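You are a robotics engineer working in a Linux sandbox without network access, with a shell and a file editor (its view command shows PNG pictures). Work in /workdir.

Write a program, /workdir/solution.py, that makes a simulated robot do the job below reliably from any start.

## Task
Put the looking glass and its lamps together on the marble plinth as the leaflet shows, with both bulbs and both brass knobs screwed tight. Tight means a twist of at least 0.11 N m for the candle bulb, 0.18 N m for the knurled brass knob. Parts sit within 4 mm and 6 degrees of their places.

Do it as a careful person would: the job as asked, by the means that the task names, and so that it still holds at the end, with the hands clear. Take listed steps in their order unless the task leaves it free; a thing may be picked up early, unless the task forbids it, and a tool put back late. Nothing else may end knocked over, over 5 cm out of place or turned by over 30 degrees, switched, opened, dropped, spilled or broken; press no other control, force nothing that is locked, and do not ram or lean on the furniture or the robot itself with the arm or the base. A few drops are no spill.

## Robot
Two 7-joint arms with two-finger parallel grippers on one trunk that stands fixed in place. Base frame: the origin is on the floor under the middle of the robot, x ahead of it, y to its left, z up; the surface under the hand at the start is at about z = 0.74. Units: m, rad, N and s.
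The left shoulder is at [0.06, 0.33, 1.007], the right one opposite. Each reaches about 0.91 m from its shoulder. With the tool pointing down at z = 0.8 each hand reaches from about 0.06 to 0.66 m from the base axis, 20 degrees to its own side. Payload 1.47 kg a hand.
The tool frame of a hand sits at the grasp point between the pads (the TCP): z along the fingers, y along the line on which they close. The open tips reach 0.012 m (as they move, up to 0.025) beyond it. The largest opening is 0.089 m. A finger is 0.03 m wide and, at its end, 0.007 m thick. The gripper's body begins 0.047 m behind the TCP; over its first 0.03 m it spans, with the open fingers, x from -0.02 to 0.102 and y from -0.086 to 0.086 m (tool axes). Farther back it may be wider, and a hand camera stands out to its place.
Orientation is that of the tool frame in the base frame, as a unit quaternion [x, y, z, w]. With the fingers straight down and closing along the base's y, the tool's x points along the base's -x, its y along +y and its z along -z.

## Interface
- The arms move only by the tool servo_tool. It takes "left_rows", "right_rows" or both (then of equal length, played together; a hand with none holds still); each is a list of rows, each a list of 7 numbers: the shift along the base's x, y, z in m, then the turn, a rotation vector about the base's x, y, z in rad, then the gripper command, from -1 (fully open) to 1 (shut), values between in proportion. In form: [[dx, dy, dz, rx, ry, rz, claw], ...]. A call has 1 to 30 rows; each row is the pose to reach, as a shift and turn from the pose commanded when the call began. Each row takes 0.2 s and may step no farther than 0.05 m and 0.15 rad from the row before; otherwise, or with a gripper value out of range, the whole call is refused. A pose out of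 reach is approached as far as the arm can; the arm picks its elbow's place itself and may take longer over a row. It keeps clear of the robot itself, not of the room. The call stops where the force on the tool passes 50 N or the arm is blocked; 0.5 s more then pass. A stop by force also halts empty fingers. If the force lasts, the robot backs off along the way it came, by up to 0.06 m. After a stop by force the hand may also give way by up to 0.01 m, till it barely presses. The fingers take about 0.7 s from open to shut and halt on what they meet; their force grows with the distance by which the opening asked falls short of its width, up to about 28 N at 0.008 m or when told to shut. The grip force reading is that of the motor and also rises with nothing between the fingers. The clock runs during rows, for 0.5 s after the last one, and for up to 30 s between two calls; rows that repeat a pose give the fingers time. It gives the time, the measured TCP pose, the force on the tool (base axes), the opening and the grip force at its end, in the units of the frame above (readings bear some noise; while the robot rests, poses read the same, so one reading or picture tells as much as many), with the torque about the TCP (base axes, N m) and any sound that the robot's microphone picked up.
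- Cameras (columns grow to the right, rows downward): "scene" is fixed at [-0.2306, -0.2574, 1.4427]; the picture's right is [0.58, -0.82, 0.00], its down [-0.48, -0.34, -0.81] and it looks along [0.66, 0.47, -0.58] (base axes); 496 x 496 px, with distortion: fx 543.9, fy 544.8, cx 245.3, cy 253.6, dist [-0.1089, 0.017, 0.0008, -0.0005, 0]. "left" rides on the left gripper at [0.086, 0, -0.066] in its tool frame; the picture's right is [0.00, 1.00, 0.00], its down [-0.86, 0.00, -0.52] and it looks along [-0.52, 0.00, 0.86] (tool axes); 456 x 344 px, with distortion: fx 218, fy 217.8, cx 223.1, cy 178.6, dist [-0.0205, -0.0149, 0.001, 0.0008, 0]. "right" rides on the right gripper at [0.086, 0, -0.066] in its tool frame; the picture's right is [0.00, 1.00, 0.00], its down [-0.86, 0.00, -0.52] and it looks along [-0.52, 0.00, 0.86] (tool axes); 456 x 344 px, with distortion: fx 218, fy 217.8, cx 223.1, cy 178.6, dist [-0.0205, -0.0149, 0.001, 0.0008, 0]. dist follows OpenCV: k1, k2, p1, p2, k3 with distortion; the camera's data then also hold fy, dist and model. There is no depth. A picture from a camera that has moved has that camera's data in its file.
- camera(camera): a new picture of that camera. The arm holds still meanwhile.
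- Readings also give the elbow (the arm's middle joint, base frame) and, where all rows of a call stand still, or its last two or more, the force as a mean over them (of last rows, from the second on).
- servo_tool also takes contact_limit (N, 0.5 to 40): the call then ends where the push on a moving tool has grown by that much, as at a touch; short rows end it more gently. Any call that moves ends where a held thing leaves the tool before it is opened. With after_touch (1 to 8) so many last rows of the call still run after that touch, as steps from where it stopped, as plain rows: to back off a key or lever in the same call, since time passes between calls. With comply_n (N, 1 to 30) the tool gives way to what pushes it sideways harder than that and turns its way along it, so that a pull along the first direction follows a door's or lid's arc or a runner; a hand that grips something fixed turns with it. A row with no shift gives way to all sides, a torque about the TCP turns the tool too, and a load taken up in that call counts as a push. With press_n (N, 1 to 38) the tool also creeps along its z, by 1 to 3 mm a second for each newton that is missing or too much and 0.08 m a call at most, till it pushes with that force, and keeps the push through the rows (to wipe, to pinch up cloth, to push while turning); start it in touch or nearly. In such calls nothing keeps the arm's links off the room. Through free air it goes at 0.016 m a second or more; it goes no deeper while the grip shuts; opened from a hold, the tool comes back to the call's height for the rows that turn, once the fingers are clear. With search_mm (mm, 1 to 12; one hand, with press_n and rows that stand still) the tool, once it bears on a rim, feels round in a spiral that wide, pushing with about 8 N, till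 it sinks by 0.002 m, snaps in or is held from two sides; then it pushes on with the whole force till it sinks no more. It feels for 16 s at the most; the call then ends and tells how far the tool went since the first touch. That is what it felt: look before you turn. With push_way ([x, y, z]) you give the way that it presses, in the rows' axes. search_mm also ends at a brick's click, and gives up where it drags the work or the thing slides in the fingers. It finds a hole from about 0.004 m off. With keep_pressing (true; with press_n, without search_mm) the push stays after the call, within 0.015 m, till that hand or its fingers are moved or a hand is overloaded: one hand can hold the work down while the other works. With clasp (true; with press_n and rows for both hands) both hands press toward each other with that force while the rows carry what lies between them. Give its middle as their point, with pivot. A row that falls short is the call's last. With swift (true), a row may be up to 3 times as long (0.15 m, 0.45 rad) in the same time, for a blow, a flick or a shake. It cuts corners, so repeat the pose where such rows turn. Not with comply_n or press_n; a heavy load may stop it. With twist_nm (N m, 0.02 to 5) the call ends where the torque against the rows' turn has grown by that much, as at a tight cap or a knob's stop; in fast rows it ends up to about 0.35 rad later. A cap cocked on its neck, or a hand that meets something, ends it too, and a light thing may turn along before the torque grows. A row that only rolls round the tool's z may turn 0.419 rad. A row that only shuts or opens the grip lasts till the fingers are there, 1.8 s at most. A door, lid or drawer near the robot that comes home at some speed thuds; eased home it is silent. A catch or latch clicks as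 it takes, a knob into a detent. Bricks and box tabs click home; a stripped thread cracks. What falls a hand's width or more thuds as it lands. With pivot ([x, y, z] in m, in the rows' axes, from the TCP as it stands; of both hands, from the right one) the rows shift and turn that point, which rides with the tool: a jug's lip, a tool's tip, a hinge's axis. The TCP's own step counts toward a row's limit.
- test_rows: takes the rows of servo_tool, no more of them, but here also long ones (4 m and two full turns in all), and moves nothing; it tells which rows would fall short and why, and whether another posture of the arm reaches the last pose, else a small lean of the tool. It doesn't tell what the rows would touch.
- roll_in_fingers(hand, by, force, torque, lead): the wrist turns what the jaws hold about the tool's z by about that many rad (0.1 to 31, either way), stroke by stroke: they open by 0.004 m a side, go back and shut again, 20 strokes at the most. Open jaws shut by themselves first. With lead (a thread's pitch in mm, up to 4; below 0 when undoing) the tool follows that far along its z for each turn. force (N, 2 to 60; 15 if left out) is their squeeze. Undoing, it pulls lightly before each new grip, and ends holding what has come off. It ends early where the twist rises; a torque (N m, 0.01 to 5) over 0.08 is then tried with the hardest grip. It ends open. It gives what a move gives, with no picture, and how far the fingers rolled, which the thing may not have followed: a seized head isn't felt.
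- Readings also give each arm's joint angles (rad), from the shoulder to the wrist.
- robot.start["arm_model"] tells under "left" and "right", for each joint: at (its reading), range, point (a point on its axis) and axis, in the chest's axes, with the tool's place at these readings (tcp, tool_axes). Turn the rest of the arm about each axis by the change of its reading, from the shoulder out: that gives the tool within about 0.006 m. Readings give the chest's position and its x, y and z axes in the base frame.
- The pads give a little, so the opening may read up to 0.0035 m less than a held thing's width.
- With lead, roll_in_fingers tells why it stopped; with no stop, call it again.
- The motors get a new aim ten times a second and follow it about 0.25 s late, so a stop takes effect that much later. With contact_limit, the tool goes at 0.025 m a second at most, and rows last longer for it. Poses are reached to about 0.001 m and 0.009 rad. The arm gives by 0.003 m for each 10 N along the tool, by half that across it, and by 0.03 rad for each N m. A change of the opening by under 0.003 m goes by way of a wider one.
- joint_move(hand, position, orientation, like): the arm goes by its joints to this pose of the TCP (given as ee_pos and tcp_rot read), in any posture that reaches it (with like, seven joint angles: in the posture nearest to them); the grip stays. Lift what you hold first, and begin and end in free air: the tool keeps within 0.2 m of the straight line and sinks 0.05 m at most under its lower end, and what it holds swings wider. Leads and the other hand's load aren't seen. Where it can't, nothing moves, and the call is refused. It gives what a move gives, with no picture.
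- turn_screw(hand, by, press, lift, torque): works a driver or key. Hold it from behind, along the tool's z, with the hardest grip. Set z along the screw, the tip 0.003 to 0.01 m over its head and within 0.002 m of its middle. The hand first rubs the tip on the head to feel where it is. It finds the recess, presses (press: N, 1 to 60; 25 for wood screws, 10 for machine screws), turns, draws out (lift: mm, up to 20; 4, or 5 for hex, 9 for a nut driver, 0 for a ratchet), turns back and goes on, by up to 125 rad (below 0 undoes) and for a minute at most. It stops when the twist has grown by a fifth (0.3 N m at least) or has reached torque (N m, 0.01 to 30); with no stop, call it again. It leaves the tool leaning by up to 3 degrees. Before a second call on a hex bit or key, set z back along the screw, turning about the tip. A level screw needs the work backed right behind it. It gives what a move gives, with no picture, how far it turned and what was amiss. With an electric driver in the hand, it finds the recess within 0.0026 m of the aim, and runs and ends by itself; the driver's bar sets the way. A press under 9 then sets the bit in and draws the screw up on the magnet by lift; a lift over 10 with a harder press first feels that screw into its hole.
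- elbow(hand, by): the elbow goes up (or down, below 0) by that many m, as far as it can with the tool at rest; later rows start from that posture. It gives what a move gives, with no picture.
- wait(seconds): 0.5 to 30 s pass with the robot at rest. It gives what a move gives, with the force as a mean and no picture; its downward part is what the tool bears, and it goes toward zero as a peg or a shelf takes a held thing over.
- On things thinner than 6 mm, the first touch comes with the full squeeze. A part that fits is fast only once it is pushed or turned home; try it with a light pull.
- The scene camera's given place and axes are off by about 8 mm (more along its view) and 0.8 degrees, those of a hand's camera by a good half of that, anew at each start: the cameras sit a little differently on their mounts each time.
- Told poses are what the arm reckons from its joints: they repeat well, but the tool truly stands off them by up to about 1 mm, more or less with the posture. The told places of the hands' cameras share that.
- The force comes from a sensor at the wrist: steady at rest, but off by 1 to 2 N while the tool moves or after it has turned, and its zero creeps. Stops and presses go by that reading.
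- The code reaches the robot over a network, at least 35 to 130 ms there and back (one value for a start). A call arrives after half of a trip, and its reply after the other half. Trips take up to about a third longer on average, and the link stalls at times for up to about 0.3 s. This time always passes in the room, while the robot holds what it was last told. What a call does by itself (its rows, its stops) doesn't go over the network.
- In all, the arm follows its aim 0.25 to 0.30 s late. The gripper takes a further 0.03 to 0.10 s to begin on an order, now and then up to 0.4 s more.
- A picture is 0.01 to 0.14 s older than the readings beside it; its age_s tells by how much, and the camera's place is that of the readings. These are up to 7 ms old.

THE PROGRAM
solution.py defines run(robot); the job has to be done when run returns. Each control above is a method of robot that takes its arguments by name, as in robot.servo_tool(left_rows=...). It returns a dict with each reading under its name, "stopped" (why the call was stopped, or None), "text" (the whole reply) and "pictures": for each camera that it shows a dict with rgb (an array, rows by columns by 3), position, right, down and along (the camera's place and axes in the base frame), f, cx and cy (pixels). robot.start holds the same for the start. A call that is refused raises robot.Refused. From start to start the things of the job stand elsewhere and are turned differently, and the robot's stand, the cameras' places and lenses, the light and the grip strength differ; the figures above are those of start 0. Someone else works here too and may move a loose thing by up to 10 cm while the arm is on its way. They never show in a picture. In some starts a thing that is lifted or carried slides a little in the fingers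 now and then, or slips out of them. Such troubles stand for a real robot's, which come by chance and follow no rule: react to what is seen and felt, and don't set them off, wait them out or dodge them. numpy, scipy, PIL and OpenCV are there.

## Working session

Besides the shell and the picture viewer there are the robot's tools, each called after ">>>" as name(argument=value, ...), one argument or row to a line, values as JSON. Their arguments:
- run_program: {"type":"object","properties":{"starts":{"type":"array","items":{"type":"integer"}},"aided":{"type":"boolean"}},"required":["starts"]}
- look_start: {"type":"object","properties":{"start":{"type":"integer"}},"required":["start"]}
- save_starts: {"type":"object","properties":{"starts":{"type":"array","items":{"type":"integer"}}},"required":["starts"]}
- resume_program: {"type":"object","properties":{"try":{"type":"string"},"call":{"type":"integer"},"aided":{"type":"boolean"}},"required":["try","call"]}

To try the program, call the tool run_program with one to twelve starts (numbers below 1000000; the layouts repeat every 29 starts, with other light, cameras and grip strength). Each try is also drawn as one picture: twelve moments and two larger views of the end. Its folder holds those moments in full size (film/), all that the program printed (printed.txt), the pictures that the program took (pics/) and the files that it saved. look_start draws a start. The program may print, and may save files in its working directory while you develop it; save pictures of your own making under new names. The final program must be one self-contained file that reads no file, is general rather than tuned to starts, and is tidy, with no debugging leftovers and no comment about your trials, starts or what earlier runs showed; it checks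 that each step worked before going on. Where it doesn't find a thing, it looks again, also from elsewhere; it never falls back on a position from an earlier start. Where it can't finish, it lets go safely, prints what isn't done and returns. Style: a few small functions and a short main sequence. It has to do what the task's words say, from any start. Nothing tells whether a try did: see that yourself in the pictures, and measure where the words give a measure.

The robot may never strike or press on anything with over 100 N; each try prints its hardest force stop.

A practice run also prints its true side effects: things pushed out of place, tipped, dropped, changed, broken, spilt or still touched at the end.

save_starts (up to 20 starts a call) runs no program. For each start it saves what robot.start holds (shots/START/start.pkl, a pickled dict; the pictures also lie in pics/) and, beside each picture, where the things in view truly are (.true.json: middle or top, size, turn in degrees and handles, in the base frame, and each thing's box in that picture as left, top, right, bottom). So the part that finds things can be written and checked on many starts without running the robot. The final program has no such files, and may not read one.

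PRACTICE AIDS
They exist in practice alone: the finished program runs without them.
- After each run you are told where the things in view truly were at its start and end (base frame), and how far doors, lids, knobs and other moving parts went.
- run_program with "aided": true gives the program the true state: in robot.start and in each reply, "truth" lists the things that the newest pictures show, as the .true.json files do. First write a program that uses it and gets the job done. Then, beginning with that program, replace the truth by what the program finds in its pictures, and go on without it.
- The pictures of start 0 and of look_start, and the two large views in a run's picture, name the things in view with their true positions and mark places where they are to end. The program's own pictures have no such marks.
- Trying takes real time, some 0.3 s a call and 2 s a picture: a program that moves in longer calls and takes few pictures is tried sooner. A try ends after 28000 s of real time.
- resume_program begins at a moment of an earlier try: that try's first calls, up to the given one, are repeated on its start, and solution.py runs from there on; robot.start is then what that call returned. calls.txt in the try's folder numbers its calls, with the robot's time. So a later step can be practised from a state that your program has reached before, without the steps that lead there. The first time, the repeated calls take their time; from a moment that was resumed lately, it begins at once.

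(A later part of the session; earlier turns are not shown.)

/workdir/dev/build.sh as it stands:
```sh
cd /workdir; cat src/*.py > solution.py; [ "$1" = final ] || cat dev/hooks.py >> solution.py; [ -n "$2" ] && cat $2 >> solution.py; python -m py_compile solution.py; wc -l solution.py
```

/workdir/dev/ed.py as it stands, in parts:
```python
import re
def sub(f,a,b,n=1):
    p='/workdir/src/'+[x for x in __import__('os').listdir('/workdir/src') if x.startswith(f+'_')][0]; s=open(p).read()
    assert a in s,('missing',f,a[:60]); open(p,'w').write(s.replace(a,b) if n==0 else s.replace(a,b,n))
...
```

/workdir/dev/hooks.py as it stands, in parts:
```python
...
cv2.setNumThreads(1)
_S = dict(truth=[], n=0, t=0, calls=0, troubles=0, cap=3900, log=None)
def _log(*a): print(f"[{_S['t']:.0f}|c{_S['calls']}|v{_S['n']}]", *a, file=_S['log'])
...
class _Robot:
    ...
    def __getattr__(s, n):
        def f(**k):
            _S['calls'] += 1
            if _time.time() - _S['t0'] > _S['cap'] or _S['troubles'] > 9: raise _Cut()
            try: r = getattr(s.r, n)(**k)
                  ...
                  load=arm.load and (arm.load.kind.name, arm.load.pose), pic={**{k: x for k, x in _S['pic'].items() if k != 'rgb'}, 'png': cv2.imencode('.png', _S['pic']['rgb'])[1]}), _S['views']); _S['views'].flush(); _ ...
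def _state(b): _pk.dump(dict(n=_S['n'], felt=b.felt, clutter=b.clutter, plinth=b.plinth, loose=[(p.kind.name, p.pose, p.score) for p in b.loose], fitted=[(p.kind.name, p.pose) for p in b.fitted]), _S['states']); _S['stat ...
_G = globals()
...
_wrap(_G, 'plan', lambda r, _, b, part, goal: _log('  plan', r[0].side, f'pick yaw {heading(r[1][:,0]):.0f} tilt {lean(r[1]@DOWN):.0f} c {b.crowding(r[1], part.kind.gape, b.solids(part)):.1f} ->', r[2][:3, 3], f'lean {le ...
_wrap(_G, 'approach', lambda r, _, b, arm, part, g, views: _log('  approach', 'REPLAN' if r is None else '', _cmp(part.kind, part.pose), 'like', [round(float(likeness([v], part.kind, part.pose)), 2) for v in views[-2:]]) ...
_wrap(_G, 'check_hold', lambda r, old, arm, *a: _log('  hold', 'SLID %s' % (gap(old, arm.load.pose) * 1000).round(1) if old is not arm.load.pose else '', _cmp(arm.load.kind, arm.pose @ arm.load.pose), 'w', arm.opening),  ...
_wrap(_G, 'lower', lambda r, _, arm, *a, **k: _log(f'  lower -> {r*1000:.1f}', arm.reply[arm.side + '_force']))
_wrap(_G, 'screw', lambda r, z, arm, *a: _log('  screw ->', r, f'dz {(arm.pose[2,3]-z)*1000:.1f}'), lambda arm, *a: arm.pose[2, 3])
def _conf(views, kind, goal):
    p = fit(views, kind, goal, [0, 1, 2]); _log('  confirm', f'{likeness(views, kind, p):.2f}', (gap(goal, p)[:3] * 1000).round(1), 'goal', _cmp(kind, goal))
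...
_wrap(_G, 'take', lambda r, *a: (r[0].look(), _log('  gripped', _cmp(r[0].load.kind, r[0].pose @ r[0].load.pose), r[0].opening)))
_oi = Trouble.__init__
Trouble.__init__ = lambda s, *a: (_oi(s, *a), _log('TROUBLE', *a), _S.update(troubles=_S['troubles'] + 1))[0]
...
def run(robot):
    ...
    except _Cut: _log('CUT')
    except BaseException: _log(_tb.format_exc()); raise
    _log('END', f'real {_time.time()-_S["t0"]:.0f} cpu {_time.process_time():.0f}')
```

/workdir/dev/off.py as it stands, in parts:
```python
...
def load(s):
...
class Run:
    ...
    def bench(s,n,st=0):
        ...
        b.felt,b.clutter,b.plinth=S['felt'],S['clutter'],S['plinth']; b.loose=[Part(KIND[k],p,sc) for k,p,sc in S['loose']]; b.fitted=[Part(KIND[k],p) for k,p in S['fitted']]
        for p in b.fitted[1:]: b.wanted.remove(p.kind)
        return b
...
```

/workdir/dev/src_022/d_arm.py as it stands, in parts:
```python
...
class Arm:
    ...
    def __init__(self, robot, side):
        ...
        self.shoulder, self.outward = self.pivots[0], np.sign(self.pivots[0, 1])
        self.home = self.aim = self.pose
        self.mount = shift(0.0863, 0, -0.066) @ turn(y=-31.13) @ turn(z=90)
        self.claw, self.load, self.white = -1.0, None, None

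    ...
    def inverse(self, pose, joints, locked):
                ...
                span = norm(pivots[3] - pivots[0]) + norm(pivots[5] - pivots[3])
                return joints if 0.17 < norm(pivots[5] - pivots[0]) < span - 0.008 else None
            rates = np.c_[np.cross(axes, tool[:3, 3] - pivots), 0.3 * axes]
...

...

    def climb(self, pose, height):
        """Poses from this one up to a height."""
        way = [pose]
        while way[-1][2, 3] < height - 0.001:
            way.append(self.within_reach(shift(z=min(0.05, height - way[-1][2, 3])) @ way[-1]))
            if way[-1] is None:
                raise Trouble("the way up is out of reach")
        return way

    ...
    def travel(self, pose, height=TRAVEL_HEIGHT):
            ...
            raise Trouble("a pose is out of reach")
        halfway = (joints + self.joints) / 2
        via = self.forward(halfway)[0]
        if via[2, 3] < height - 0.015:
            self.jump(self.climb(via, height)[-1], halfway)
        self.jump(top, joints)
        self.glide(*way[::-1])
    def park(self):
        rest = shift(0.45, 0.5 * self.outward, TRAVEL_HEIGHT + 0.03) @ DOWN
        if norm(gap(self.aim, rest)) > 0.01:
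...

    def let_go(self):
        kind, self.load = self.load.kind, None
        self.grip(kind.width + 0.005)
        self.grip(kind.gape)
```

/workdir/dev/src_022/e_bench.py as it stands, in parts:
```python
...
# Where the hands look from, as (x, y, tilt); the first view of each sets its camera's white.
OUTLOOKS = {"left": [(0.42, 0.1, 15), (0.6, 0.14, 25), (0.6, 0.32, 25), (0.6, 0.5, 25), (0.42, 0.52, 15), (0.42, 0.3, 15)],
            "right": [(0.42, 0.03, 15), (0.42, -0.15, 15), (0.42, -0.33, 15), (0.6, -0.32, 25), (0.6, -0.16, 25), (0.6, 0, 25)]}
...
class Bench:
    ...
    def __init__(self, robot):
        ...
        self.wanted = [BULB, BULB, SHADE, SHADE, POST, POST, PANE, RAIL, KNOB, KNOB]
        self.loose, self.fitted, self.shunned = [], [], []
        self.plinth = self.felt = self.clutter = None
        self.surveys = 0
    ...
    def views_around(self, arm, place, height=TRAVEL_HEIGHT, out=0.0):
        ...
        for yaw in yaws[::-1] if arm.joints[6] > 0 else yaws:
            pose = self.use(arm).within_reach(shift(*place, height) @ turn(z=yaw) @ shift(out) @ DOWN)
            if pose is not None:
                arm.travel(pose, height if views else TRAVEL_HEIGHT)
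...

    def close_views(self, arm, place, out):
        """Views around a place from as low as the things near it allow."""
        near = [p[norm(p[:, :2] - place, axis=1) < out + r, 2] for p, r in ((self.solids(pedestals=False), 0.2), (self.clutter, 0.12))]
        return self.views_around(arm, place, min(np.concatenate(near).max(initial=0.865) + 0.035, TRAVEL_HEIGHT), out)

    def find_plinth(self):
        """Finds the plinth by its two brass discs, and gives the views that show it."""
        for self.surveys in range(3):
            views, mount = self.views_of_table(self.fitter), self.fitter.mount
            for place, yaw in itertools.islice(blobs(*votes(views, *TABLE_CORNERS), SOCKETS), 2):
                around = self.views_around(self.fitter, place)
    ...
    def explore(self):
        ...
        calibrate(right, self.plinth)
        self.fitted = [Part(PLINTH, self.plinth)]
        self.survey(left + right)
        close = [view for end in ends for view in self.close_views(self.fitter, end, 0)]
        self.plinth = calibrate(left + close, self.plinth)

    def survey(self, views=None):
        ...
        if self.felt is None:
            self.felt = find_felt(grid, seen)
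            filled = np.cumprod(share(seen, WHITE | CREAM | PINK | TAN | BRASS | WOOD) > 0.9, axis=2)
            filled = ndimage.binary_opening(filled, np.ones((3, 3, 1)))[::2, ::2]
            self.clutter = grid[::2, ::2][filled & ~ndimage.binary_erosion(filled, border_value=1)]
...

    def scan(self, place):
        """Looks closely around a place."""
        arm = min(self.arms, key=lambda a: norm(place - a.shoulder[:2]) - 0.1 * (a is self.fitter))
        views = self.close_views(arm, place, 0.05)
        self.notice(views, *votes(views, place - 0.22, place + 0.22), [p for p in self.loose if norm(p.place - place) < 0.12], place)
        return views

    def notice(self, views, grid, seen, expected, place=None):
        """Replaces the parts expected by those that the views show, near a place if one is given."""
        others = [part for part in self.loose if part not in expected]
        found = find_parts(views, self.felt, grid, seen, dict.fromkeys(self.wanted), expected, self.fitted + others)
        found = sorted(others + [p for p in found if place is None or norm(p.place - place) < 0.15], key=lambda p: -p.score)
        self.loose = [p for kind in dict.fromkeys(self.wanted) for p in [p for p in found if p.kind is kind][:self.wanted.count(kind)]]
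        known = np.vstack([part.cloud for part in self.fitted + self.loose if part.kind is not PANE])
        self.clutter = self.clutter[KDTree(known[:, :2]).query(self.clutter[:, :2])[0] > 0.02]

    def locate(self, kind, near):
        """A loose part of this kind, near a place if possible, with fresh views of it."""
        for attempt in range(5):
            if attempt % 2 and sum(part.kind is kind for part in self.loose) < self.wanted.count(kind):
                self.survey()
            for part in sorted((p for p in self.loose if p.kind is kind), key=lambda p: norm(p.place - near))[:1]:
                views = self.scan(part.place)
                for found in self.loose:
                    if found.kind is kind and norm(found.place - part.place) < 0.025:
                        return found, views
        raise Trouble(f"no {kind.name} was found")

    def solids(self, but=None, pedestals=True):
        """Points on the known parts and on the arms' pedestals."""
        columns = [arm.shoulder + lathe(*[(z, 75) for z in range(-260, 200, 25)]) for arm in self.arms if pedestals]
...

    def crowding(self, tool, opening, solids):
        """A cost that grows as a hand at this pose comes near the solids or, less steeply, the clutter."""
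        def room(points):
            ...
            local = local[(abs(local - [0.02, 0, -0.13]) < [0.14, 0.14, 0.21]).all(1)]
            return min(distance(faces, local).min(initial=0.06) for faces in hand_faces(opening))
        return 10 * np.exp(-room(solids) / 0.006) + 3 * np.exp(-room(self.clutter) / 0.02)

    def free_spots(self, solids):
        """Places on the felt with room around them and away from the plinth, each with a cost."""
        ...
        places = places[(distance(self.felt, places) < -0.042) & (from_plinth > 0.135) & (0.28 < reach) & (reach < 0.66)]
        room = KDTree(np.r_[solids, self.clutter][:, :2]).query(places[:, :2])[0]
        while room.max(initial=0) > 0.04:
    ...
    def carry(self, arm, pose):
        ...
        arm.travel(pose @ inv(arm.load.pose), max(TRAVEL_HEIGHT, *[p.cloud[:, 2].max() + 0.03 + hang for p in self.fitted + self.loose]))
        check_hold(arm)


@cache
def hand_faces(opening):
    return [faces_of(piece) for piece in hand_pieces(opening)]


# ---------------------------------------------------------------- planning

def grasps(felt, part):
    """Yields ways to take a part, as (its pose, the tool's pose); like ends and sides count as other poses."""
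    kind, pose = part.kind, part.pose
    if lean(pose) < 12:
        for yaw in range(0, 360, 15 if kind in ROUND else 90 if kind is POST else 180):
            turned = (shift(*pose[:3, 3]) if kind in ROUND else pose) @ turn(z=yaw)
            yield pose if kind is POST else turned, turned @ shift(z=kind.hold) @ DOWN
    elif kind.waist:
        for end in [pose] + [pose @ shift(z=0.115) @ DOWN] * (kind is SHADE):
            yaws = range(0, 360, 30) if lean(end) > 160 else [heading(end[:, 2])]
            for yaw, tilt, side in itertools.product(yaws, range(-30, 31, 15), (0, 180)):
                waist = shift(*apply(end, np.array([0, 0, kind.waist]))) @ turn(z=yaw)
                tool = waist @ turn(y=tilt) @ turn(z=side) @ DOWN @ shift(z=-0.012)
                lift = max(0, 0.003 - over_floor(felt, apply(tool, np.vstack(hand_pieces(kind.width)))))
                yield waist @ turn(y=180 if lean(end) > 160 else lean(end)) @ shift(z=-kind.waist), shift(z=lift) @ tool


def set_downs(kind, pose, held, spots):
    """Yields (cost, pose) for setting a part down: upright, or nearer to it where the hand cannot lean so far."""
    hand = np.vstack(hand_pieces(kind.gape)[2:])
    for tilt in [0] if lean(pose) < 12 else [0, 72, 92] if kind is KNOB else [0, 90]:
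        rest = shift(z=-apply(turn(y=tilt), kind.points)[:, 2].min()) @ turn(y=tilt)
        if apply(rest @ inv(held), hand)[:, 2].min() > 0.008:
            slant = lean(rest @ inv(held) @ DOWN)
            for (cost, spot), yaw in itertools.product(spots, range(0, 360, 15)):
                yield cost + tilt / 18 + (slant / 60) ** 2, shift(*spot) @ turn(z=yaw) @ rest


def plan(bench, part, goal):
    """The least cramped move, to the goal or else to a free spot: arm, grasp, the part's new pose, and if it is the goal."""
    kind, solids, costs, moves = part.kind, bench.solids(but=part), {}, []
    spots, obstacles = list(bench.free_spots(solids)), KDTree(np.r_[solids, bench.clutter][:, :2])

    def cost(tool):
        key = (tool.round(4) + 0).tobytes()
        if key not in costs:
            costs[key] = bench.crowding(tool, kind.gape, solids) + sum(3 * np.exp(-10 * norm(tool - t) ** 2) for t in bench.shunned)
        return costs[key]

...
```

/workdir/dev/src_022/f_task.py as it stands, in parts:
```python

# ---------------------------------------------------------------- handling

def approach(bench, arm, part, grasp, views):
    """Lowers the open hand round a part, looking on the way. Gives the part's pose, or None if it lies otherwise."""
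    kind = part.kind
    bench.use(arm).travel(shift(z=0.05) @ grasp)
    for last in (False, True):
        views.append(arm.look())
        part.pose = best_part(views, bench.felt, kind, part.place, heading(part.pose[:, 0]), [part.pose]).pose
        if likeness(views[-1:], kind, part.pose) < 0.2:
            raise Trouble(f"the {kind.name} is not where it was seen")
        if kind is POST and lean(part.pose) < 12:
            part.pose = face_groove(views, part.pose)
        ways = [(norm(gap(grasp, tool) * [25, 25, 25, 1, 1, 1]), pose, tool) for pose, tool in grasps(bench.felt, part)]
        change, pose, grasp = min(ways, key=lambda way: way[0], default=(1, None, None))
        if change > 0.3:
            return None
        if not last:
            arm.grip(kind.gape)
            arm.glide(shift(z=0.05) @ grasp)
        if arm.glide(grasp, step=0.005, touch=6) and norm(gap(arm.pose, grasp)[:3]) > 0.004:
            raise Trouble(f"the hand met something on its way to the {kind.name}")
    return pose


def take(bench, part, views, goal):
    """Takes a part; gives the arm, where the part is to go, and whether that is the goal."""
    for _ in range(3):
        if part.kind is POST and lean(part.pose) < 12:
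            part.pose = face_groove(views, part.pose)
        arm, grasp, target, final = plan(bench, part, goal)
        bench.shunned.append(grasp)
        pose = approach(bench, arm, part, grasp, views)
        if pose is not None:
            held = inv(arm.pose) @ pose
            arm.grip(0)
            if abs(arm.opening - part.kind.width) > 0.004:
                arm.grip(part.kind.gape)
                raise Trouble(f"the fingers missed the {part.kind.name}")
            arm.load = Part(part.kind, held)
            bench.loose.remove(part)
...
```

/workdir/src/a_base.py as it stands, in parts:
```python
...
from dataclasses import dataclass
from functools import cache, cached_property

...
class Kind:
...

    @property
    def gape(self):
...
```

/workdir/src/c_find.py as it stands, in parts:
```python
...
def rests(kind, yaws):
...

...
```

```bash
cd /workdir/dev && python - <<'E'
from ed import *
sub('c','-apply(way, kind.points)[:, 2].min()) @ way','-apply(way, kind.points)[:, 2].min(initial=0)) @ way')
sub('d','''                return joints if 0.17 < norm(pivots[5] - pivots[0]) < span - 0.008 else None''','''                return joints if 0.17 < norm(pivots[5] - pivots[0]) < span - 0.008 and abs(joints[6]) < 2.97 else None''')
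sub('d','''        self.home = self.aim = self.pose
''','''        self.home = self.aim = self.pose
        self.lane = -0.22, 0.55     # how far toward its own side the wrist may go, near the trunk
''')
fn('d','within_reach','''
    def within_reach(self, pose, most):
        """This pose, drawn toward the middle of the arm's range as far as need be; unchanged if `most` is too little."""
        out = (apply(pose, WRIST) - self.shoulder) * [1, 1, 0]
        drawn = (shift(*out * pull) @ pose for pull in np.arange(0, most, 0.015) * np.sign(0.45 - norm(out)) / norm(out))
        return next((p for p in drawn if self.posture(p) is not None), pose)
''')
fn('d','climb','''
    def climb(self, pose, height):
        """Poses from this one up to a height."""
        way = [pose]
        while way[-1][2, 3] < height - 0.001:
            way.append(self.within_reach(shift(z=min(0.05, height - way[-1][2, 3])) @ way[-1], 0.05))
        return way
''')
fn('d','reaches','''
    def reaches(self, pose, obstacles):
        """Whether the hand can come straight down to a pose, its wrist clear of the other arm, the wall and obstacles."""
        x, y, _ = apply(pose, WRIST)
        in_lane = self.lane[0] < min(y * self.outward, pose[1, 3] * self.outward)
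        joints = self.posture(pose) if in_lane and x > 0.19 and y * self.outward < self.lane[1] + np.clip(x - 0.42, 0, 0.08) else None
        if joints is None:
            return False
        forearm = np.linspace(*self.forward(joints)[2][[5, 3]], 9)
        if forearm[0, 2] < TABLE + 0.09 or obstacles.query(forearm)[0].min() < 0.075:
            return False
        way = self.climb(shift(z=0.06) @ pose, 1.11) + [pose @ shift(z=-0.04)]
        return all(self.posture(p) is not None for p in way)
''')
sub('d','''        halfway = (joints + self.joints) / 2
        via = self.forward(halfway)[0]
        if via[2, 3] < height - 0.015:
            self.jump(self.climb(via, height)[-1], halfway)
''','''        via = self.climb(self.forward((joints + self.joints) / 2)[0], height - 0.015)
        if len(via) > 1 and self.posture(via[-1]) is not None:
            self.jump(via[-1], self.posture(via[-1]))
''')
sub('d','shift(0.45, 0.5 * self.outward','shift(0.52, 0.5 * self.outward')

sub('e','(0.6, 0.5, 25), (0.42, 0.52, 15)','(0.6, 0.5, 25), (0.44, 0.47, 15)')
sub('e','''        self.loose, self.fitted, self.shunned = [], [], []
        self.plinth = self.felt''','''        self.loose, self.fitted, self.steps, self.shunned = [], [], [], []
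        self.plinth = self.felt''')
sub('e','''            pose = self.use(arm).within_reach(shift(*place, height) @ turn(z=yaw) @ shift(out) @ DOWN)
            if pose is not None:''','''            pose = shift(*place, height) @ turn(z=yaw) @ shift(out) @ DOWN
            pose[:2, 3] = max(pose[0, 3], 0.2), np.clip(pose[1, 3] * arm.outward, *arm.lane) * arm.outward
            pose = self.use(arm).within_reach(pose, 0.3)
            if arm.posture(pose) is not None:''')
sub('e','votes(views, *TABLE_CORNERS)','votes(views, self.steps, *TABLE_CORNERS)',0)
sub('e','votes(views, place - 0.22','votes(views, self.steps, place - 0.22')
sub('e','''        self.fitted = [Part(PLINTH, self.plinth)]
''','''        self.fitted = [Part(PLINTH, self.plinth)]
        self.steps = [(faces_of(apply(self.plinth, box(38, 163, 9000))), MARBLE - FELT)]
        self.fitter.lane = -0.22, self.plinth[1, 3] + 0.39
''')
sub('e','''            self.felt = find_felt(grid, seen)
''','''            self.felt = find_felt(grid, seen)
            self.steps.append((self.felt, FELT - TABLE))
''')
sub('e','find_parts(views, self.felt,','find_parts(views, self.steps,')
sub('e','''@cache
def hand_faces(opening):
    return [faces_of(piece) for piece in hand_pieces(opening)]


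''','')
sub('e','return min(distance(faces, local).min(initial=0.06) for faces in hand_faces(opening))','return hand(opening).distance(local).min(initial=0.06)')
sub('e','        check_hold(arm)\n','')
E
grep -n "" ../src/e_bench.py | sed -n '76,150p' | cut -c1-60 | head -5
```

```text
76:        self.survey(left + right)
77:        close = [view for end in ends for view in self.cl
78:        self.plinth = calibrate(left + close, self.plinth
79:
80:    def survey(self, views=None):
```

```bash
cd /workdir/dev && python - <<'E'
from ed import *
sub('a','from functools import cache, cached_property','from functools import cache, cached_property, partial')
sub('a','import re\n','import re\nfrom contextlib import suppress\n')
fn('e','scan','''
    def scan(self, place):
        """Looks closely around a place."""
        arm = min(self.arms, key=lambda a: norm(place - a.shoulder[:2]) - 0.1 * (a is self.fitter))
        views = self.close_views(arm, place, 0.05)
        if len(views) > 1:
            expected = [part for part in self.loose if norm(part.place - place) < 0.12]
            self.notice(views, *votes(views, self.steps, place - 0.22, place + 0.22), expected, place)
        return views

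    def lacks(self, kind):
        return sum(part.kind is kind for part in self.loose) < self.wanted.count(kind)
''')
fn('e','notice','''
    def notice(self, views, grid, seen, expected, place=None):
        """Replaces the parts expected by those that the views show, near a place if one is given."""
        self.loose, kinds = [part for part in self.loose if part not in expected], dict.fromkeys(self.wanted)
        for sought, guesses in (kinds, expected), (filter(self.lacks, kinds), []):
            found = find_parts(views, self.steps, grid, seen, sought, guesses, self.fitted + self.loose)
            found = sorted(self.loose + [p for p in found if place is None or norm(p.place - place) < 0.16], key=lambda p: -p.score)
            self.loose = [p for kind in kinds for p in [p for p in found if p.kind is kind][:self.wanted.count(kind)]]
        known = np.vstack([part.cloud for part in self.fitted + self.loose if part.kind is not PANE])
        self.clutter = self.clutter[KDTree(known[:, :2]).query(self.clutter[:, :2])[0] > 0.02]
''')
fn('e','locate','''
    def locate(self, kind, near):
        """A loose part of this kind, near a place if possible, with fresh views of it."""
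        nooks = self.plinth[:2, 3] + np.mgrid[-0.17:0.2:0.28, -0.55:0.5:0.2].reshape(2, -1).T
        for search in [self.survey] * 2 + [partial(self.scan, nook) for nook in nooks] + [self.survey]:
            if self.lacks(kind):
                search()
            for part in sorted((p for p in self.loose if p.kind is kind), key=lambda p: norm(p.place - near))[:1]:
                views = self.scan(part.place)
                for found in self.loose:
                    if found.kind is kind and norm(found.place - part.place) < 0.025:
                        return found, views
        raise Trouble(f"no {kind.name} was found")
''')
fn('e','solids','')
fn('e','crowding','')
fn('e','close_views','''
    def close_views(self, arm, place, out):
        """Views around a place from as low as the things near it allow."""
        things = [(part.cloud, 0.2) for part in self.fitted + self.loose] + [(self.clutter, 0.12)]
        top = max(points[norm(points[:, :2] - place, axis=1) < out + radius, 2].max(initial=0.865) for points, radius in things)
        return self.views_around(arm, place, min(top + 0.035, TRAVEL_HEIGHT), out)
''')
sub('e','def free_spots(self, solids):','def free_spots(self, footprints):')
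sub('e','KDTree(np.r_[solids, self.clutter][:, :2]).query(places[:, :2])[0]','footprints.query(places[:, :2])[0]')
s=open('/workdir/src/e_bench.py').read()
s=s[:s.index('# ---------------------------------------------------------------- planning')]+'''# ---------------------------------------------------------------- planning

def remembered(function):
    """Makes a function of a pose, and of more, remember its answers."""
    known = cache(lambda key, *more: function(np.frombuffer(key).reshape(4, 4), *more))
    return lambda pose, *more: known((pose.round(6) + 0).tobytes(), *more)


class Room:
    """The room that is left by some parts, the clutter and the arms' pedestals."""

    def __init__(self, bench, parts):
        pedestals = [arm.shoulder + lathe(*[(z, 75) for z in range(-260, 100, 25)]) for arm in bench.arms]
        self.solids, self.clutter = np.vstack(pedestals + [part.cloud for part in parts]), bench.clutter
        obstacles = KDTree(np.r_[self.solids, self.clutter])
        self.footprints = KDTree(obstacles.data[:, :2])
        self.reaches = remembered(lambda tool, arm: arm.reaches(tool, obstacles))

    def crowding(self, tool, opening):
        """A cost that grows as a hand at this pose comes near the solids or, less steeply, the clutter."""
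        def clearance(points):
            local = apply(inv(tool), points)
            return hand(opening).distance(local[(abs(local - [0.02, 0, -0.13]) < [0.14, 0.14, 0.21]).all(1)]).min(initial=0.06)
        return 10 * np.exp(-clearance(self.solids) / 0.006) + 3 * np.exp(-clearance(self.clutter) / 0.02)


def grasps(steps, part):
    """Yields ways to take a part, as (cost, its pose, the tool's pose). Only those that cost nothing do for fitting it."""
    kind, offsets = part.kind, (0, -0.03, 0.03, -0.06, 0.06)

    def tool_at(pads):
        tool = pads @ DOWN @ shift(z=-0.012)
        lowest = apply(tool, hand(kind.width).points)[:, 2].min()
        return shift(z=max(0, floor_under(steps, pads[:3, 3]) + 0.002 - lowest)) @ tool

    for pose in [part.pose] + [part.pose @ shift(z=2 * kind.middle[2]) @ DOWN] * (kind in (SHADE, RAIL)):
        if lean(pose) < (40 if kind is RAIL else 12):
            for yaw, tilt, along in itertools.product(range(0, 360, 90 if kind is POST else kind.symmetry), (0, -25, 25),
                                                      offsets if kind is RAIL else [0]):
                turned = (shift(*pose[:3, 3]) if kind in ROUND else pose) @ turn(z=yaw)
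                tool = tool_at(turned @ shift(along, 0, kind.hold - 0.012) @ turn(y=tilt))
                yield abs(tilt) / 25 + 15 * abs(along), pose if kind is POST else turned, tool
        elif kind.waist:
            yaws, slope = (range(0, 360, 30), 180) if lean(pose) > 160 else ([heading(pose[:, 2])], lean(pose))
            for yaw, tilt, side, along in itertools.product(yaws, range(-30, 31, 15), (0, 180), offsets if kind is POST else [0]):
                waist = shift(*apply(pose, np.array([0, 0, kind.waist + along]))) @ turn(z=yaw)
                tool = tool_at(waist @ turn(y=tilt) @ turn(z=side))
                yield 0.1 + 15 * abs(along), waist @ turn(y=slope) @ shift(z=-kind.waist - along), tool


def set_downs(kind, pose, held, spots):
    """Yields (cost, pose) for setting a part down: upright, or nearer to it where the hand cannot lean so far."""
    body = np.vstack(hand(kind.gape).pieces[2:])
    for tilt in [] if kind is PANE else [0] if lean(pose) < 40 else [0, 72, 92] if kind is KNOB else [0, 90]:
        rest = shift(z=-apply(turn(y=tilt), kind.points)[:, 2].min()) @ turn(y=tilt)
        rest = shift(*-apply(rest, kind.middle)[:2]) @ rest
        if apply(rest @ inv(held), body)[:, 2].min() > 0.008:
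            slant = lean(rest @ inv(held) @ DOWN)
            for way, (cost, spot) in itertools.product([turn(z=yaw) @ rest for yaw in range(0, 360, 15)], spots):
                yield cost + tilt / 18 + (slant / 60) ** 2, shift(*spot) @ way


def plan(bench, room, part, goal):
    """The least cramped move, to the goal or else to a free spot: arm, grasp, the part's new pose, and if it is the goal."""
    kind, spots, moves = part.kind, list(bench.free_spots(room.footprints)), []
    cost = remembered(lambda tool, opening: room.crowding(tool, opening) + sum(
        3 * np.exp(-norm((tool - shunned) * [3, 3, 3, 30]) ** 2) for shunned in bench.shunned))
    for effort, pose, grasp in grasps(bench.steps, part):
        held, pick = inv(grasp) @ pose, effort + cost(grasp, kind.width + SLACK)
        targets = [(4 + extra, target, False) for extra, target in set_downs(kind, pose, held, spots)]
        if effort == 0 and goal is not None:
            targets += [(0, goal @ turn(z=yaw), True) for yaw in range(0, 360, kind.symmetry)]
        for (extra, target, final), offset in itertools.product(targets, [inv(held)]):
            tool = target @ offset
            moves.append((pick + extra + cost(tool, kind.gape) - 0.1 * tool[0, 0], grasp, tool, target, final))
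    for total, grasp, tool, target, final in sorted(moves, key=lambda move: move[0]):
        for arm in bench.arms[:1] if final else bench.arms:
            if total < 40 and room.reaches(grasp, arm) and room.reaches(tool, arm):
                if final or room.footprints.query(apply(target, kind.cloud)[:, :2])[0].min() > 0.025:
                    return arm, grasp, target, final
    raise Trouble(f"there is no way to take the {kind.name}")


def pick_cost(bench, room, part):
    """How hard it is to get at a part."""
    ways = [(effort + room.crowding(tool, part.kind.gape), tool) for effort, _, tool in grasps(bench.steps, part)]
    return next((cost for cost, tool in sorted(ways, key=lambda way: way[0]) if any(room.reaches(tool, arm) for arm in bench.arms)), 99)
'''
open('/workdir/src/e_bench.py','w').write(s)
sub('a','''    waist: float = 0    # height of the pads when it is held from the side
''','''    waist: float = 0    # height of the pads when it is held from the side
    symmetry: int = 15  # a turn about its axis, in degrees, that leaves it the same
''')
sub('a','0.020, 0.168, 0.090)','0.020, 0.168, 0.090, 360)'); sub('a','0.006, 0.140)','0.006, 0.140, 0, 180)'); sub('a','0.024, 0.027)','0.024, 0.027, 0, 180)')
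sub('e','# ---------------------------------------------------------------- planning\n','# ---------------------------------------------------------------- planning\n\nSLACK = 0.006   # the least by which the fingers open wider than a part\n\n')
open('/workdir/src/f_task.py','w').write('''

# ---------------------------------------------------------------- handling

def approach(bench, room, arm, part, grasp, views):
    """Lowers the open hand round a part, looking on the way. Gives the part's pose, or None if it lies otherwise."""
    kind = part.kind
    bench.use(arm).glide(*arm.climb(arm.aim, TRAVEL_HEIGHT))
    arm.grip(kind.gape if room.crowding(grasp, kind.gape) < 6 else kind.width + SLACK)
    arm.travel(shift(z=0.06) @ grasp)
    for last in (False, True):
        views.append(arm.look())
        part.pose = best_part(views, bench.steps, kind, part.place, heading(part.pose[:, 0]), [part.pose]).pose
        if likeness(views[-1:], kind, part.pose) < 0.2:
            raise Trouble(f"the {kind.name} is not where it was seen")
        face_groove(views, part)
        ways = [(norm(gap(grasp, tool) * [25, 25, 25, 1, 1, 1]), pose, tool) for _, pose, tool in grasps(bench.steps, part)]
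        change, pose, grasp = min(ways, key=lambda way: way[0], default=(1, None, None))
        if change > 0.3:
            return None
        if not last:
            arm.glide(shift(z=0.055) @ grasp)
        if arm.glide(grasp, step=0.005, touch=6) and norm(gap(arm.pose, grasp)[:3]) > 0.004:
            raise Trouble(f"the hand met something on its way to the {kind.name}")
    return pose


def take(bench, part, views, goal):
    """Takes a part; gives the arm, where the part is to go, and whether that is the goal."""
    room = Room(bench, [other for other in bench.fitted + bench.loose if other is not part])
    face_groove(views, part)
    for _ in range(3):
        arm, grasp, target, final = plan(bench, room, part, goal)
        bench.shunned.append(grasp)
        pose = approach(bench, room, arm, part, grasp, views)
        if pose is not None:
            held, gape = inv(arm.pose) @ pose, arm.opening
            arm.grip(0)
            if abs(arm.opening - part.kind.width) > 0.004:
                arm.grip(gape)
                raise Trouble(f"the fingers missed the {part.kind.name}")
            arm.load, part.pose = Part(part.kind, held), pose
            bench.loose.remove(part)
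            bench.shunned.pop()
            return arm, target, final
    raise Trouble(f"it is not clear how the {part.kind.name} lies")


def lower(arm, pose, start, end=-0.004, touch=3):
    """Lowers the part held to a height over a pose, and slowly on to another, until it bears; gives the height reached."""
    if not arm.bring(shift(z=start) @ pose, step=0.004, touch=touch + 2):
        arm.bring(shift(z=end) @ pose, step=0.001 if start - end < 0.045 else 0.0025, touch=touch)
    return (arm.pose @ arm.load.pose)[2, 3] - pose[2, 3]


def set_down(bench, arm, pose):
    bench.carry(arm, shift(z=0.04) @ pose)
    lower(arm, pose, 0.008, -0.01, touch=2.5)
    bench.shunned.append(arm.aim)
    bench.loose.append(Part(arm.load.kind, arm.pose @ arm.load.pose))
    arm.let_go()
    arm.glide(arm.aim @ shift(z=-0.04), step=0.01)


def put_back(bench, arm, pose):
    """Sets the part held down where it was taken or, failing that, right below the hand."""
    with suppress(Trouble):
        set_down(bench, arm, pose)
    if arm.load:
        arm.glide(shift(z=TABLE - arm.aim[2, 3]) @ arm.aim, step=0.003, touch=4)
        arm.let_go()


# ---------------------------------------------------------------- fitting

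# For each kind, the heights over its place at which it enters and under which it is in, and how often to feel for it.
ENTRY = {BULB: (0.022, 0.011, 17), SHADE: (0.020, 0.003, 17), POST: (0.030, 0.004, 3),
         PANE: (0.160, 0.030, 17), RAIL: (0.032, 0.012, 17), KNOB: (0.016, 0.0085, 17)}
NUDGES = [shift()] + [turn(z=a) @ shift(r) @ turn(z=-a) for r, angles in (
    (0.0016, (0, 180, 60, 240, 120, 300)), (0.0032, range(0, 360, 36))) for a in angles]
# Thread pitch in mm, the turn from start to seat in rad, and the torque asked for in N m.
THREADS = {BULB: (2.8, 18.5, 0.16), KNOB: (1.0, 41, 0.25)}


def tip_in(arm, goal):
    """Brings a post's foot into its mortise by one corner first, then straightens it; gives the height reached."""
    def leaning(along, height, angle):
        return goal @ turn(z=45) @ shift(along, 0, MARBLE - goal[2, 3] + height) @ turn(y=angle) @ turn(z=-45)
    arm.bring(leaning(-0.003, (arm.aim @ arm.load.pose)[2, 3] - MARBLE, 8), step=0.008)
    lower(arm, leaning(-0.003, 0, 8), 0.008, touch=2)
    height = (arm.aim @ arm.load.pose)[2, 3] - MARBLE
    arm.bring(leaning(0.004, height, 8), step=0.001)
    arm.bring(*[leaning(0.004, height - 0.003 * k / 8, 8 - k) for k in range(1, 9)])
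    arm.bring(leaning(0, height - 0.003, 0))
    return lower(arm, goal, MARBLE - goal[2, 3] + height - 0.003, touch=6)


def insert(bench, arm, goal):
    """Lowers the part held into its place, feeling round for it where it bears too high."""
    kind = arm.load.kind
    start, seated, tries = ENTRY[kind]
    bench.carry(arm, shift(z=max(start, min(kind.hold, 0.11)) + 0.025) @ goal)
    for nudge in NUDGES[:tries]:
        height = tip_in(arm, goal @ nudge) if kind is POST else lower(arm, goal @ nudge, start)
        if height < seated:
            return
        arm.bring(shift(z=height + (0.03 if kind is POST else 0.007)) @ goal @ nudge, step=0.004)
        start = height + 0.005
    raise Trouble(f"the {kind.name} does not go into its place")


def screw_in(arm):
    """Turns the part held until it is tight and lets it go; tells whether it got tight at the end of its thread."""
    kind, arm.load, turned, stopped = arm.load.kind, None, 0, None
    pitch, angle, torque = THREADS[kind]
    while not stopped and turned < 1.3 * angle:
        stopped = arm.call("roll_in_fingers", hand=arm.side, by=28, force=15, torque=torque, lead=pitch)
        arm.aim, arm.claw = arm.pose, 1 - 2 * arm.opening / FULL_OPENING
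        rolled = re.search(r"fingers rolled: (\\S+)", arm.reply["text"])
        turned += max(float(rolled[1]) if rolled else 0, 1)
    arm.grip(kind.gape)
    return "torque asked for" in (stopped or "") and turned > 0.7 * angle


def confirm(arm, kind, goal):
    """Lifts the open hand off a part, and looks whether that is in its place."""
    views = [arm.look()]
    arm.glide(shift(z=0.05) @ arm.aim, step=0.01)
    views.append(arm.look())
    pose = fit(views, kind, goal, [0, 1, 2])
    if likeness(views, kind, pose) < 0.15 or norm(gap(goal, pose)[:3]) > 0.01:
        raise Trouble(f"the {kind.name} is not in its place")


def fit_part(bench, arm, goal):
    """Puts the part held in its place for good."""
    kind = arm.load.kind
    insert(bench, arm, goal)
    tight = screw_in(arm) if kind in THREADS else arm.let_go()
    confirm(arm, kind, goal)
    if kind in THREADS and not tight:
        bench.faults.append(f"a {kind.name} did not get tight")
    bench.fitted.append(Part(kind, goal))
    bench.wanted.remove(kind)


def move(bench, kind, goal, near):
    """Fits a part of this kind at the goal; with no goal, sets the one near a place down on a free spot."""
    bench.shunned = []
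    for _ in range(12):
        arm, (part, views) = None, bench.locate(kind, near)
        try:
            arm, target, final = take(bench, part, views, goal)
            (fit_part if final else set_down)(bench, arm, target)
            if final or goal is None:
                return
            near = target[:2, 3]
        except Trouble as trouble:
            print(f"Trying again: {trouble}.")
            if arm and arm.load:
                put_back(bench, arm, part.pose)
            if arm and bench.lacks(kind):
                bench.scan(arm.pose[:2, 3])
    raise Trouble(f"the {kind.name} could not be fitted")


def clear_the_way(bench, coming):
    """Moves off those parts that the hand could hardly get at once the coming one is fitted."""
    bare, built = Room(bench, bench.fitted[:1]), Room(bench, bench.fitted + [coming])
    for part in list(bench.loose):
        if part.kind not in (coming.kind, PANE) and pick_cost(bench, built, part) > pick_cost(bench, bare, part) + 1.5:
            move(bench, part.kind, None, part.place)


def square_frame(bench):
    """Squeezes the rail at its place, since tightening a knob twists the frame."""
    arm, rail = bench.fitter, next(part for part in bench.fitted if part.kind is RAIL)
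    grasp = rail.pose @ shift(z=RAIL.hold) @ DOWN
    arm.travel(shift(z=0.04) @ grasp)
    arm.glide(grasp, step=0.004, touch=5)
    for opening in 0, RAIL.width + SLACK, RAIL.gape:
        arm.grip(opening)
    confirm(arm, RAIL, rail.pose)


# Each part in the leaflet's order, with its place along the plinth and the height of its foot over the marble.
STEPS = [(BULB, -0.134, 0.013), (BULB, 0.134, 0.013), (SHADE, -0.134, 0.003), (SHADE, 0.134, 0.003),
         (POST, -0.074, -0.022), (POST, 0.074, -0.022), (PANE, 0, 0), (RAIL, 0, 0.152),
         (KNOB, -0.074, 0.168), (KNOB, 0.074, 0.168)]


def run(robot):
    bench = Bench(robot)
    try:
        for arm in bench.arms:
            arm.travel(shift(np.clip(arm.aim[0, 3], 0.42, 0.5), np.clip(arm.aim[1, 3], -0.5, 0.5), 1.08) @ DOWN)
        bench.explore()
        for kind, along, height in STEPS:
            goal = bench.plinth @ shift(0, along, height) @ turn(z=90 - 90 * np.sign(along))
            clear_the_way(bench, Part(kind, goal))
            move(bench, kind, goal, goal[:2, 3])
            if kind is KNOB:
                square_frame(bench)
    except Trouble as trouble:
        bench.faults += [str(trouble)] + [f"a {kind.name} is not fitted" for kind in bench.wanted]
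    for arm in bench.arms:
        with suppress(Trouble):
            arm.park()
    print(f"Not done: {'; '.join(bench.faults)}." if bench.faults else "The looking glass and its lamps are put together.")
''')
fn('c','face_groove','''
def face_groove(views, part):
    """Turns an upright post's frame so that its groove, the darkest of four notches in its top, is toward -y."""
    def brightness(pose):
        notch = apply(pose, box(2, (-8.5, -7), (174, 174)))
        return sum(cv2.remap(v.image, np.float32([v.project(notch)]), None, cv2.INTER_LINEAR).mean() for v in views)
    if part.kind is POST and lean(part.pose) < 12:
        part.pose = min((part.pose @ turn(z=yaw) for yaw in range(0, 360, 90)), key=brightness)
''')
fn('d','let_go','''
    def let_go(self):
        """Takes the push off the part held, and opens in two steps."""
        self.glide(shift(z=max(self.pose[2, 3] - self.aim[2, 3], 0.0005)) @ self.aim)
        kind, self.load = self.load.kind, None
        self.grip(kind.width + 0.005)
        self.grip(kind.gape)
''')
E
python - <<'E'
import sys; sys.path.insert(0,'/workdir/dev')
from tk import *
for s,cs in ((6,(186,187,188,189,599,600,601,602,644,645,646,647,779,780,781,782)),):
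    for x in raw(22,s):
        if x['c'] in cs: print(x['c'],x['p'],x['F'],x['txt'][:20],x['txt'][100:300] if x['c']==187 else '')
E
```

```text
186 [ 0.521 -0.1    0.795] [ 0.4  0.1 -1.4]  
187 [ 0.52  -0.1    0.783] [0.6 0.2 0.2] stopped in row 14 (l pose now lies on the row's line, as far along as the tool got
188 [ 0.519 -0.099  0.784] [ 0.1  0.  -0.9]  
189 [ 0.52  -0.1    0.784] [ 0.   0.  -0.1]  
599 [0.326 0.419 0.857] [ 1.9  0.1 -0.4]  
600 [0.327 0.418 0.845] [0.  0.1 0.4] stopped in row 14 (l 
601 [0.327 0.418 0.845] [-0.1  0.3 -0.6]  
602 [0.327 0.418 0.845] [-0.3  0.2 -0.1]  
644 [0.465 0.144 0.943] [-0.8 -0.6  0.5]  
645 [0.465 0.144 0.924] [-0.7  0.   0.2] stopped in row 24 (l 
646 [0.465 0.144 0.925] [-0.5  0.  -0.6]  
647 [0.465 0.144 0.925] [-0.3  0.   0.1]  
779 [0.465 0.219 0.954] [ 0.2  0.4 -2.6]  
780 [0.465 0.218 0.918] [-0.6 -0.2 -2. ] stopped in row 16 (l 
781 [0.465 0.218 0.919] [-0.3  0.  -2.6]  
782 [0.465 0.218 0.919] [0.1 0.  0.2]  
```

```bash
cd /workdir/dev && python - <<'E'
from ed import *
fn('d','let_go','''
    def let_go(self):
        kind, self.load = self.load.kind, None
        self.grip(kind.width + 0.005)
        self.grip(kind.gape)
''')
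sub('f','max(start, min(kind.hold, 0.11)) + 0.025','max(start, 0.07) + 0.025')
s=open('hooks.py').read()
import re
s=re.sub(r"_wrap\(_G, 'plan'.*\n","""_wrap(_G, 'plan', lambda r, _, b, room, part, goal: _log('  plan', r[0].side, f'pick {r[1][:2,3].round(3)} yaw {heading(r[1][:,0]):.0f} tilt {lean(r[1]@DOWN):.0f} c {room.crowding(r[1], part.kind.width+SLACK):.1f} ->', r[2][:3, 3].round(3), f'lean {lean(r[2]):.0f}', 'FINAL' if r[3] else ''))\n""",s)
s=s.replace("lambda r, _, b, arm, part, g, views:","lambda r, _, b, room, arm, part, g, views:")
s=re.sub(r"_wrap\(_G, 'check_hold'.*\n","",s)
s=re.sub(r"_wrap\(_G, 'take'.*\n","",s)
s=s.replace("_wrap(_G, 'screw',","_wrap(_G, 'screw_in',")
s=s[:s.index('def _conf(')]+'''def _fitted(p, _, views, kind, goal, axes, *a):
    if axes == [0, 1, 2]: _log('  confirm', f'{likeness(views, kind, p):.2f}', (gap(goal, p)[:3] * 1000).round(1), 'goal', _cmp(kind, goal))
_wrap(_G, 'fit', _fitted)
_wrap(_G, 'square_frame', before=lambda b: _log('  SQUARE', [(t['name'][-4:], t['centre'], t['yaw'], t['tilt']) for t in _S['truth'] if t['name'][-4:] in ('post', 'rail')]))
'''+s[s.index('_oi = Trouble'):]
s=s.replace("except BaseException: _log(_tb.format_exc()); raise","except Exception: _log(_tb.format_exc())").replace("felt=b.felt,","felt=b.felt, steps=b.steps,").replace("cap=3900","cap=4500").replace("_S['troubles'] > 9","_S['troubles'] > 12")
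open('hooks.py','w').write(s)
s=open('off.py').read()
s=s.replace("        for p in b.fitted[1:]: b.wanted","        b.steps=[(faces_of(apply(b.plinth,box(38,163,9000))),MARBLE-FELT),(b.felt,FELT-TABLE)]; b.fitter.lane=-0.22,b.plinth[1,3]+0.39\n        for p in b.fitted[1:]: b.wanted")
open('off.py','w').write(s)
E
cat > treg.py <<'E'
# replay every survey/scan of a run through notice(); list errors and false/missed parts
from off import *
cv2.setNumThreads(1)
r=int(sys.argv[1])
for st in map(int,sys.argv[2:]):
    R=Run(r,st); SS=list(stream(R.dir+'/states.pkl')); E=[]; t0=time.time()
    for k,S in enumerate(SS):
        n=S['n']; b=R.bench(n,st%29); tag=R.L[n-1]['tag']
        if k==0 or 'table' in tag:
            V=R[:n] if k==0 else R[n-12:n]; b.loose=[]
            if k==0: b.felt=None; b.steps=b.steps[:1]
            b.survey(V); new=b.loose
            if any(map(b.lacks,b.wanted)): print(st,n,'survey lacks',[x.name for x in set(b.wanted) if b.lacks(x)])
        else:
            i=n
            while i>n-4 and 'around' in R.L[i-1]['tag']: i-=1
            V=R[i:n]; prev=[Part(KIND[a],p,s) for a,p,s in SS[k-1]['loose']]; fresh=[p for p in b.loose if not any(np.allclose(p.pose,q.pose) for q in prev)]
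            c=np.mean([v.tool[:2,3] for v in V],0); c=min(fresh,key=lambda p:norm(p.place-c)).place if fresh else c
            gone=[p for p in b.loose if norm(p.place-c)<0.12]; b.loose=old=[p for p in b.loose if p not in gone]
            b.notice(V,*votes(V,b.steps,c-0.22,c+0.22),[],c); new=[p for p in b.loose if p not in old]
            for p in gone:
                if not any(q.kind is p.kind and norm(q.place-p.place)<0.02 for q in new): print(st,n,'LOST',p.kind.name,p.place,round(p.score,2),round(norm(p.place-c),3))
        T=types.SimpleNamespace(truth=[t for v in V for t in v.truth])
        for p in new:
            t=true_of(T,p.kind,p.pose)
            if t is None: continue
            e=norm(mid(p.kind,p.pose)-t['centre'])*1000; dl=abs(lean(p.pose)-t['tilt']); dl=min(dl,abs(180-lean(p.pose)-t['tilt'])) if p.kind in(SHADE,RAIL) else dl; E.append(e)
            if e>(6 if k==0 else 3.5) or dl>10: print(st,n,'BAD',p.kind.name,p.place,f's {p.score:.2f} e {e:.1f} lean {lean(p.pose):.0f}/{t["tilt"]}')
    print(st,'n',len(E),'median',np.median(E).round(1),f'{(time.time()-t0)/len(SS):.1f}s each',flush=True)
E
(python treg.py 22 1 3 5 10 > /tmp/a.txt 2>&1 & python treg.py 22 6 18 21 25 > /tmp/b.txt 2>&1; wait; cat /tmp/a.txt /tmp/b.txt)
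```

```text
1 n 22 median 0.9 7.7s each
3 n 24 median 0.7 7.6s each
5 20 BAD bulb [ 0.48 -0.27] s 0.71 e 12.6 lean 84/95
5 n 43 median 1.0 5.9s each
10 n 22 median 0.6 8.5s each
6 n 32 median 0.6 4.7s each
18 20 BAD knob [ 0.307 -0.295] s 0.74 e 1.0 lean 59/70
18 n 19 median 0.9 5.9s each
21 n 24 median 1.2 6.0s each
25 n 22 median 0.5 5.3s each
```

```bash
cd /workdir/dev
python - <<'E'
from off import *
cv2.setNumThreads(1)
R=Run(22,5); b=R.bench(99,5); V=R[95:99]; c=np.array([.42,.45]); b.loose=[p for p in b.loose if p.kind is not POST]
import cProfile,pstats
pr=cProfile.Profile(); pr.enable()
b.notice(V,*votes(V,b.steps,c-0.22,c+0.22),[],c)
for p in b.loose:
    if p.kind is POST:
        room=Room(b,[q for q in b.loose+b.fitted if q is not p]); a,g,t,f=plan(b,room,p,None)
        print(p.place,p.score,a.side,g[:3,3],lean(g@DOWN),room.crowding(g,.026),t[:3,3],lean(t))
pr.disable(); pstats.Stats(pr).sort_stats('cumtime').print_stats('src',9)
E
cat tplan.py | head -12
```

```text
[0.417 0.483] 0.6232602093821515 left [0.366 0.481 0.779] 29.999999999999993 10.449938110482194 [0.35  0.43  0.748] 0.0
[0.411 0.518] 0.600603844763331 left [0.36  0.518 0.779] 29.999999999999993 10.10452488533639 [0.37  0.25  0.748] 0.0
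         8166611 function calls (8166581 primitive calls) in 52.169 seconds

   Ordered by: cumulative time
   List reduced from 348 to 75 due to restriction <'src'>
   List reduced from 75 to 9 due to restriction <9>

   ncalls  tottime  percall  cumtime  percall filename:lineno(function)
        2    0.233    0.117   45.303   22.652 src:819(plan)
    37649    0.247    0.000   44.467    0.001 src:762(<lambda>)
    37493    0.082    0.000   43.979    0.001 src:761(<lambda>)
    37468    0.115    0.000   43.460    0.001 src:822(<lambda>)
    37470    0.276    0.000   43.304    0.001 src:775(crowding)
    74940    7.221    0.000   43.028    0.001 src:777(clearance)
    74972    0.442    0.000   21.743    0.000 src:116(distance)
   525422    6.510    0.000   19.999    0.000 src:81(distance)
        1    0.000    0.000    6.764    6.764 src:713(notice)


from off import *
import json
def layout(s):
    T={}
    for st in (s,s+29):
        for f in glob.glob(f'/workdir/shots/{st}/pics/*.true.json'):
            d=json.load(open(f)); d=d if isinstance(d,list) else d.get('things',d)
            for t in d:
                if 'foot_top_z' in t: T[t['name'],round(t['centre'][0],2),round(t['centre'][1],2)]=t
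        break
    return list(T.values())
if __name__=='__main__':
```

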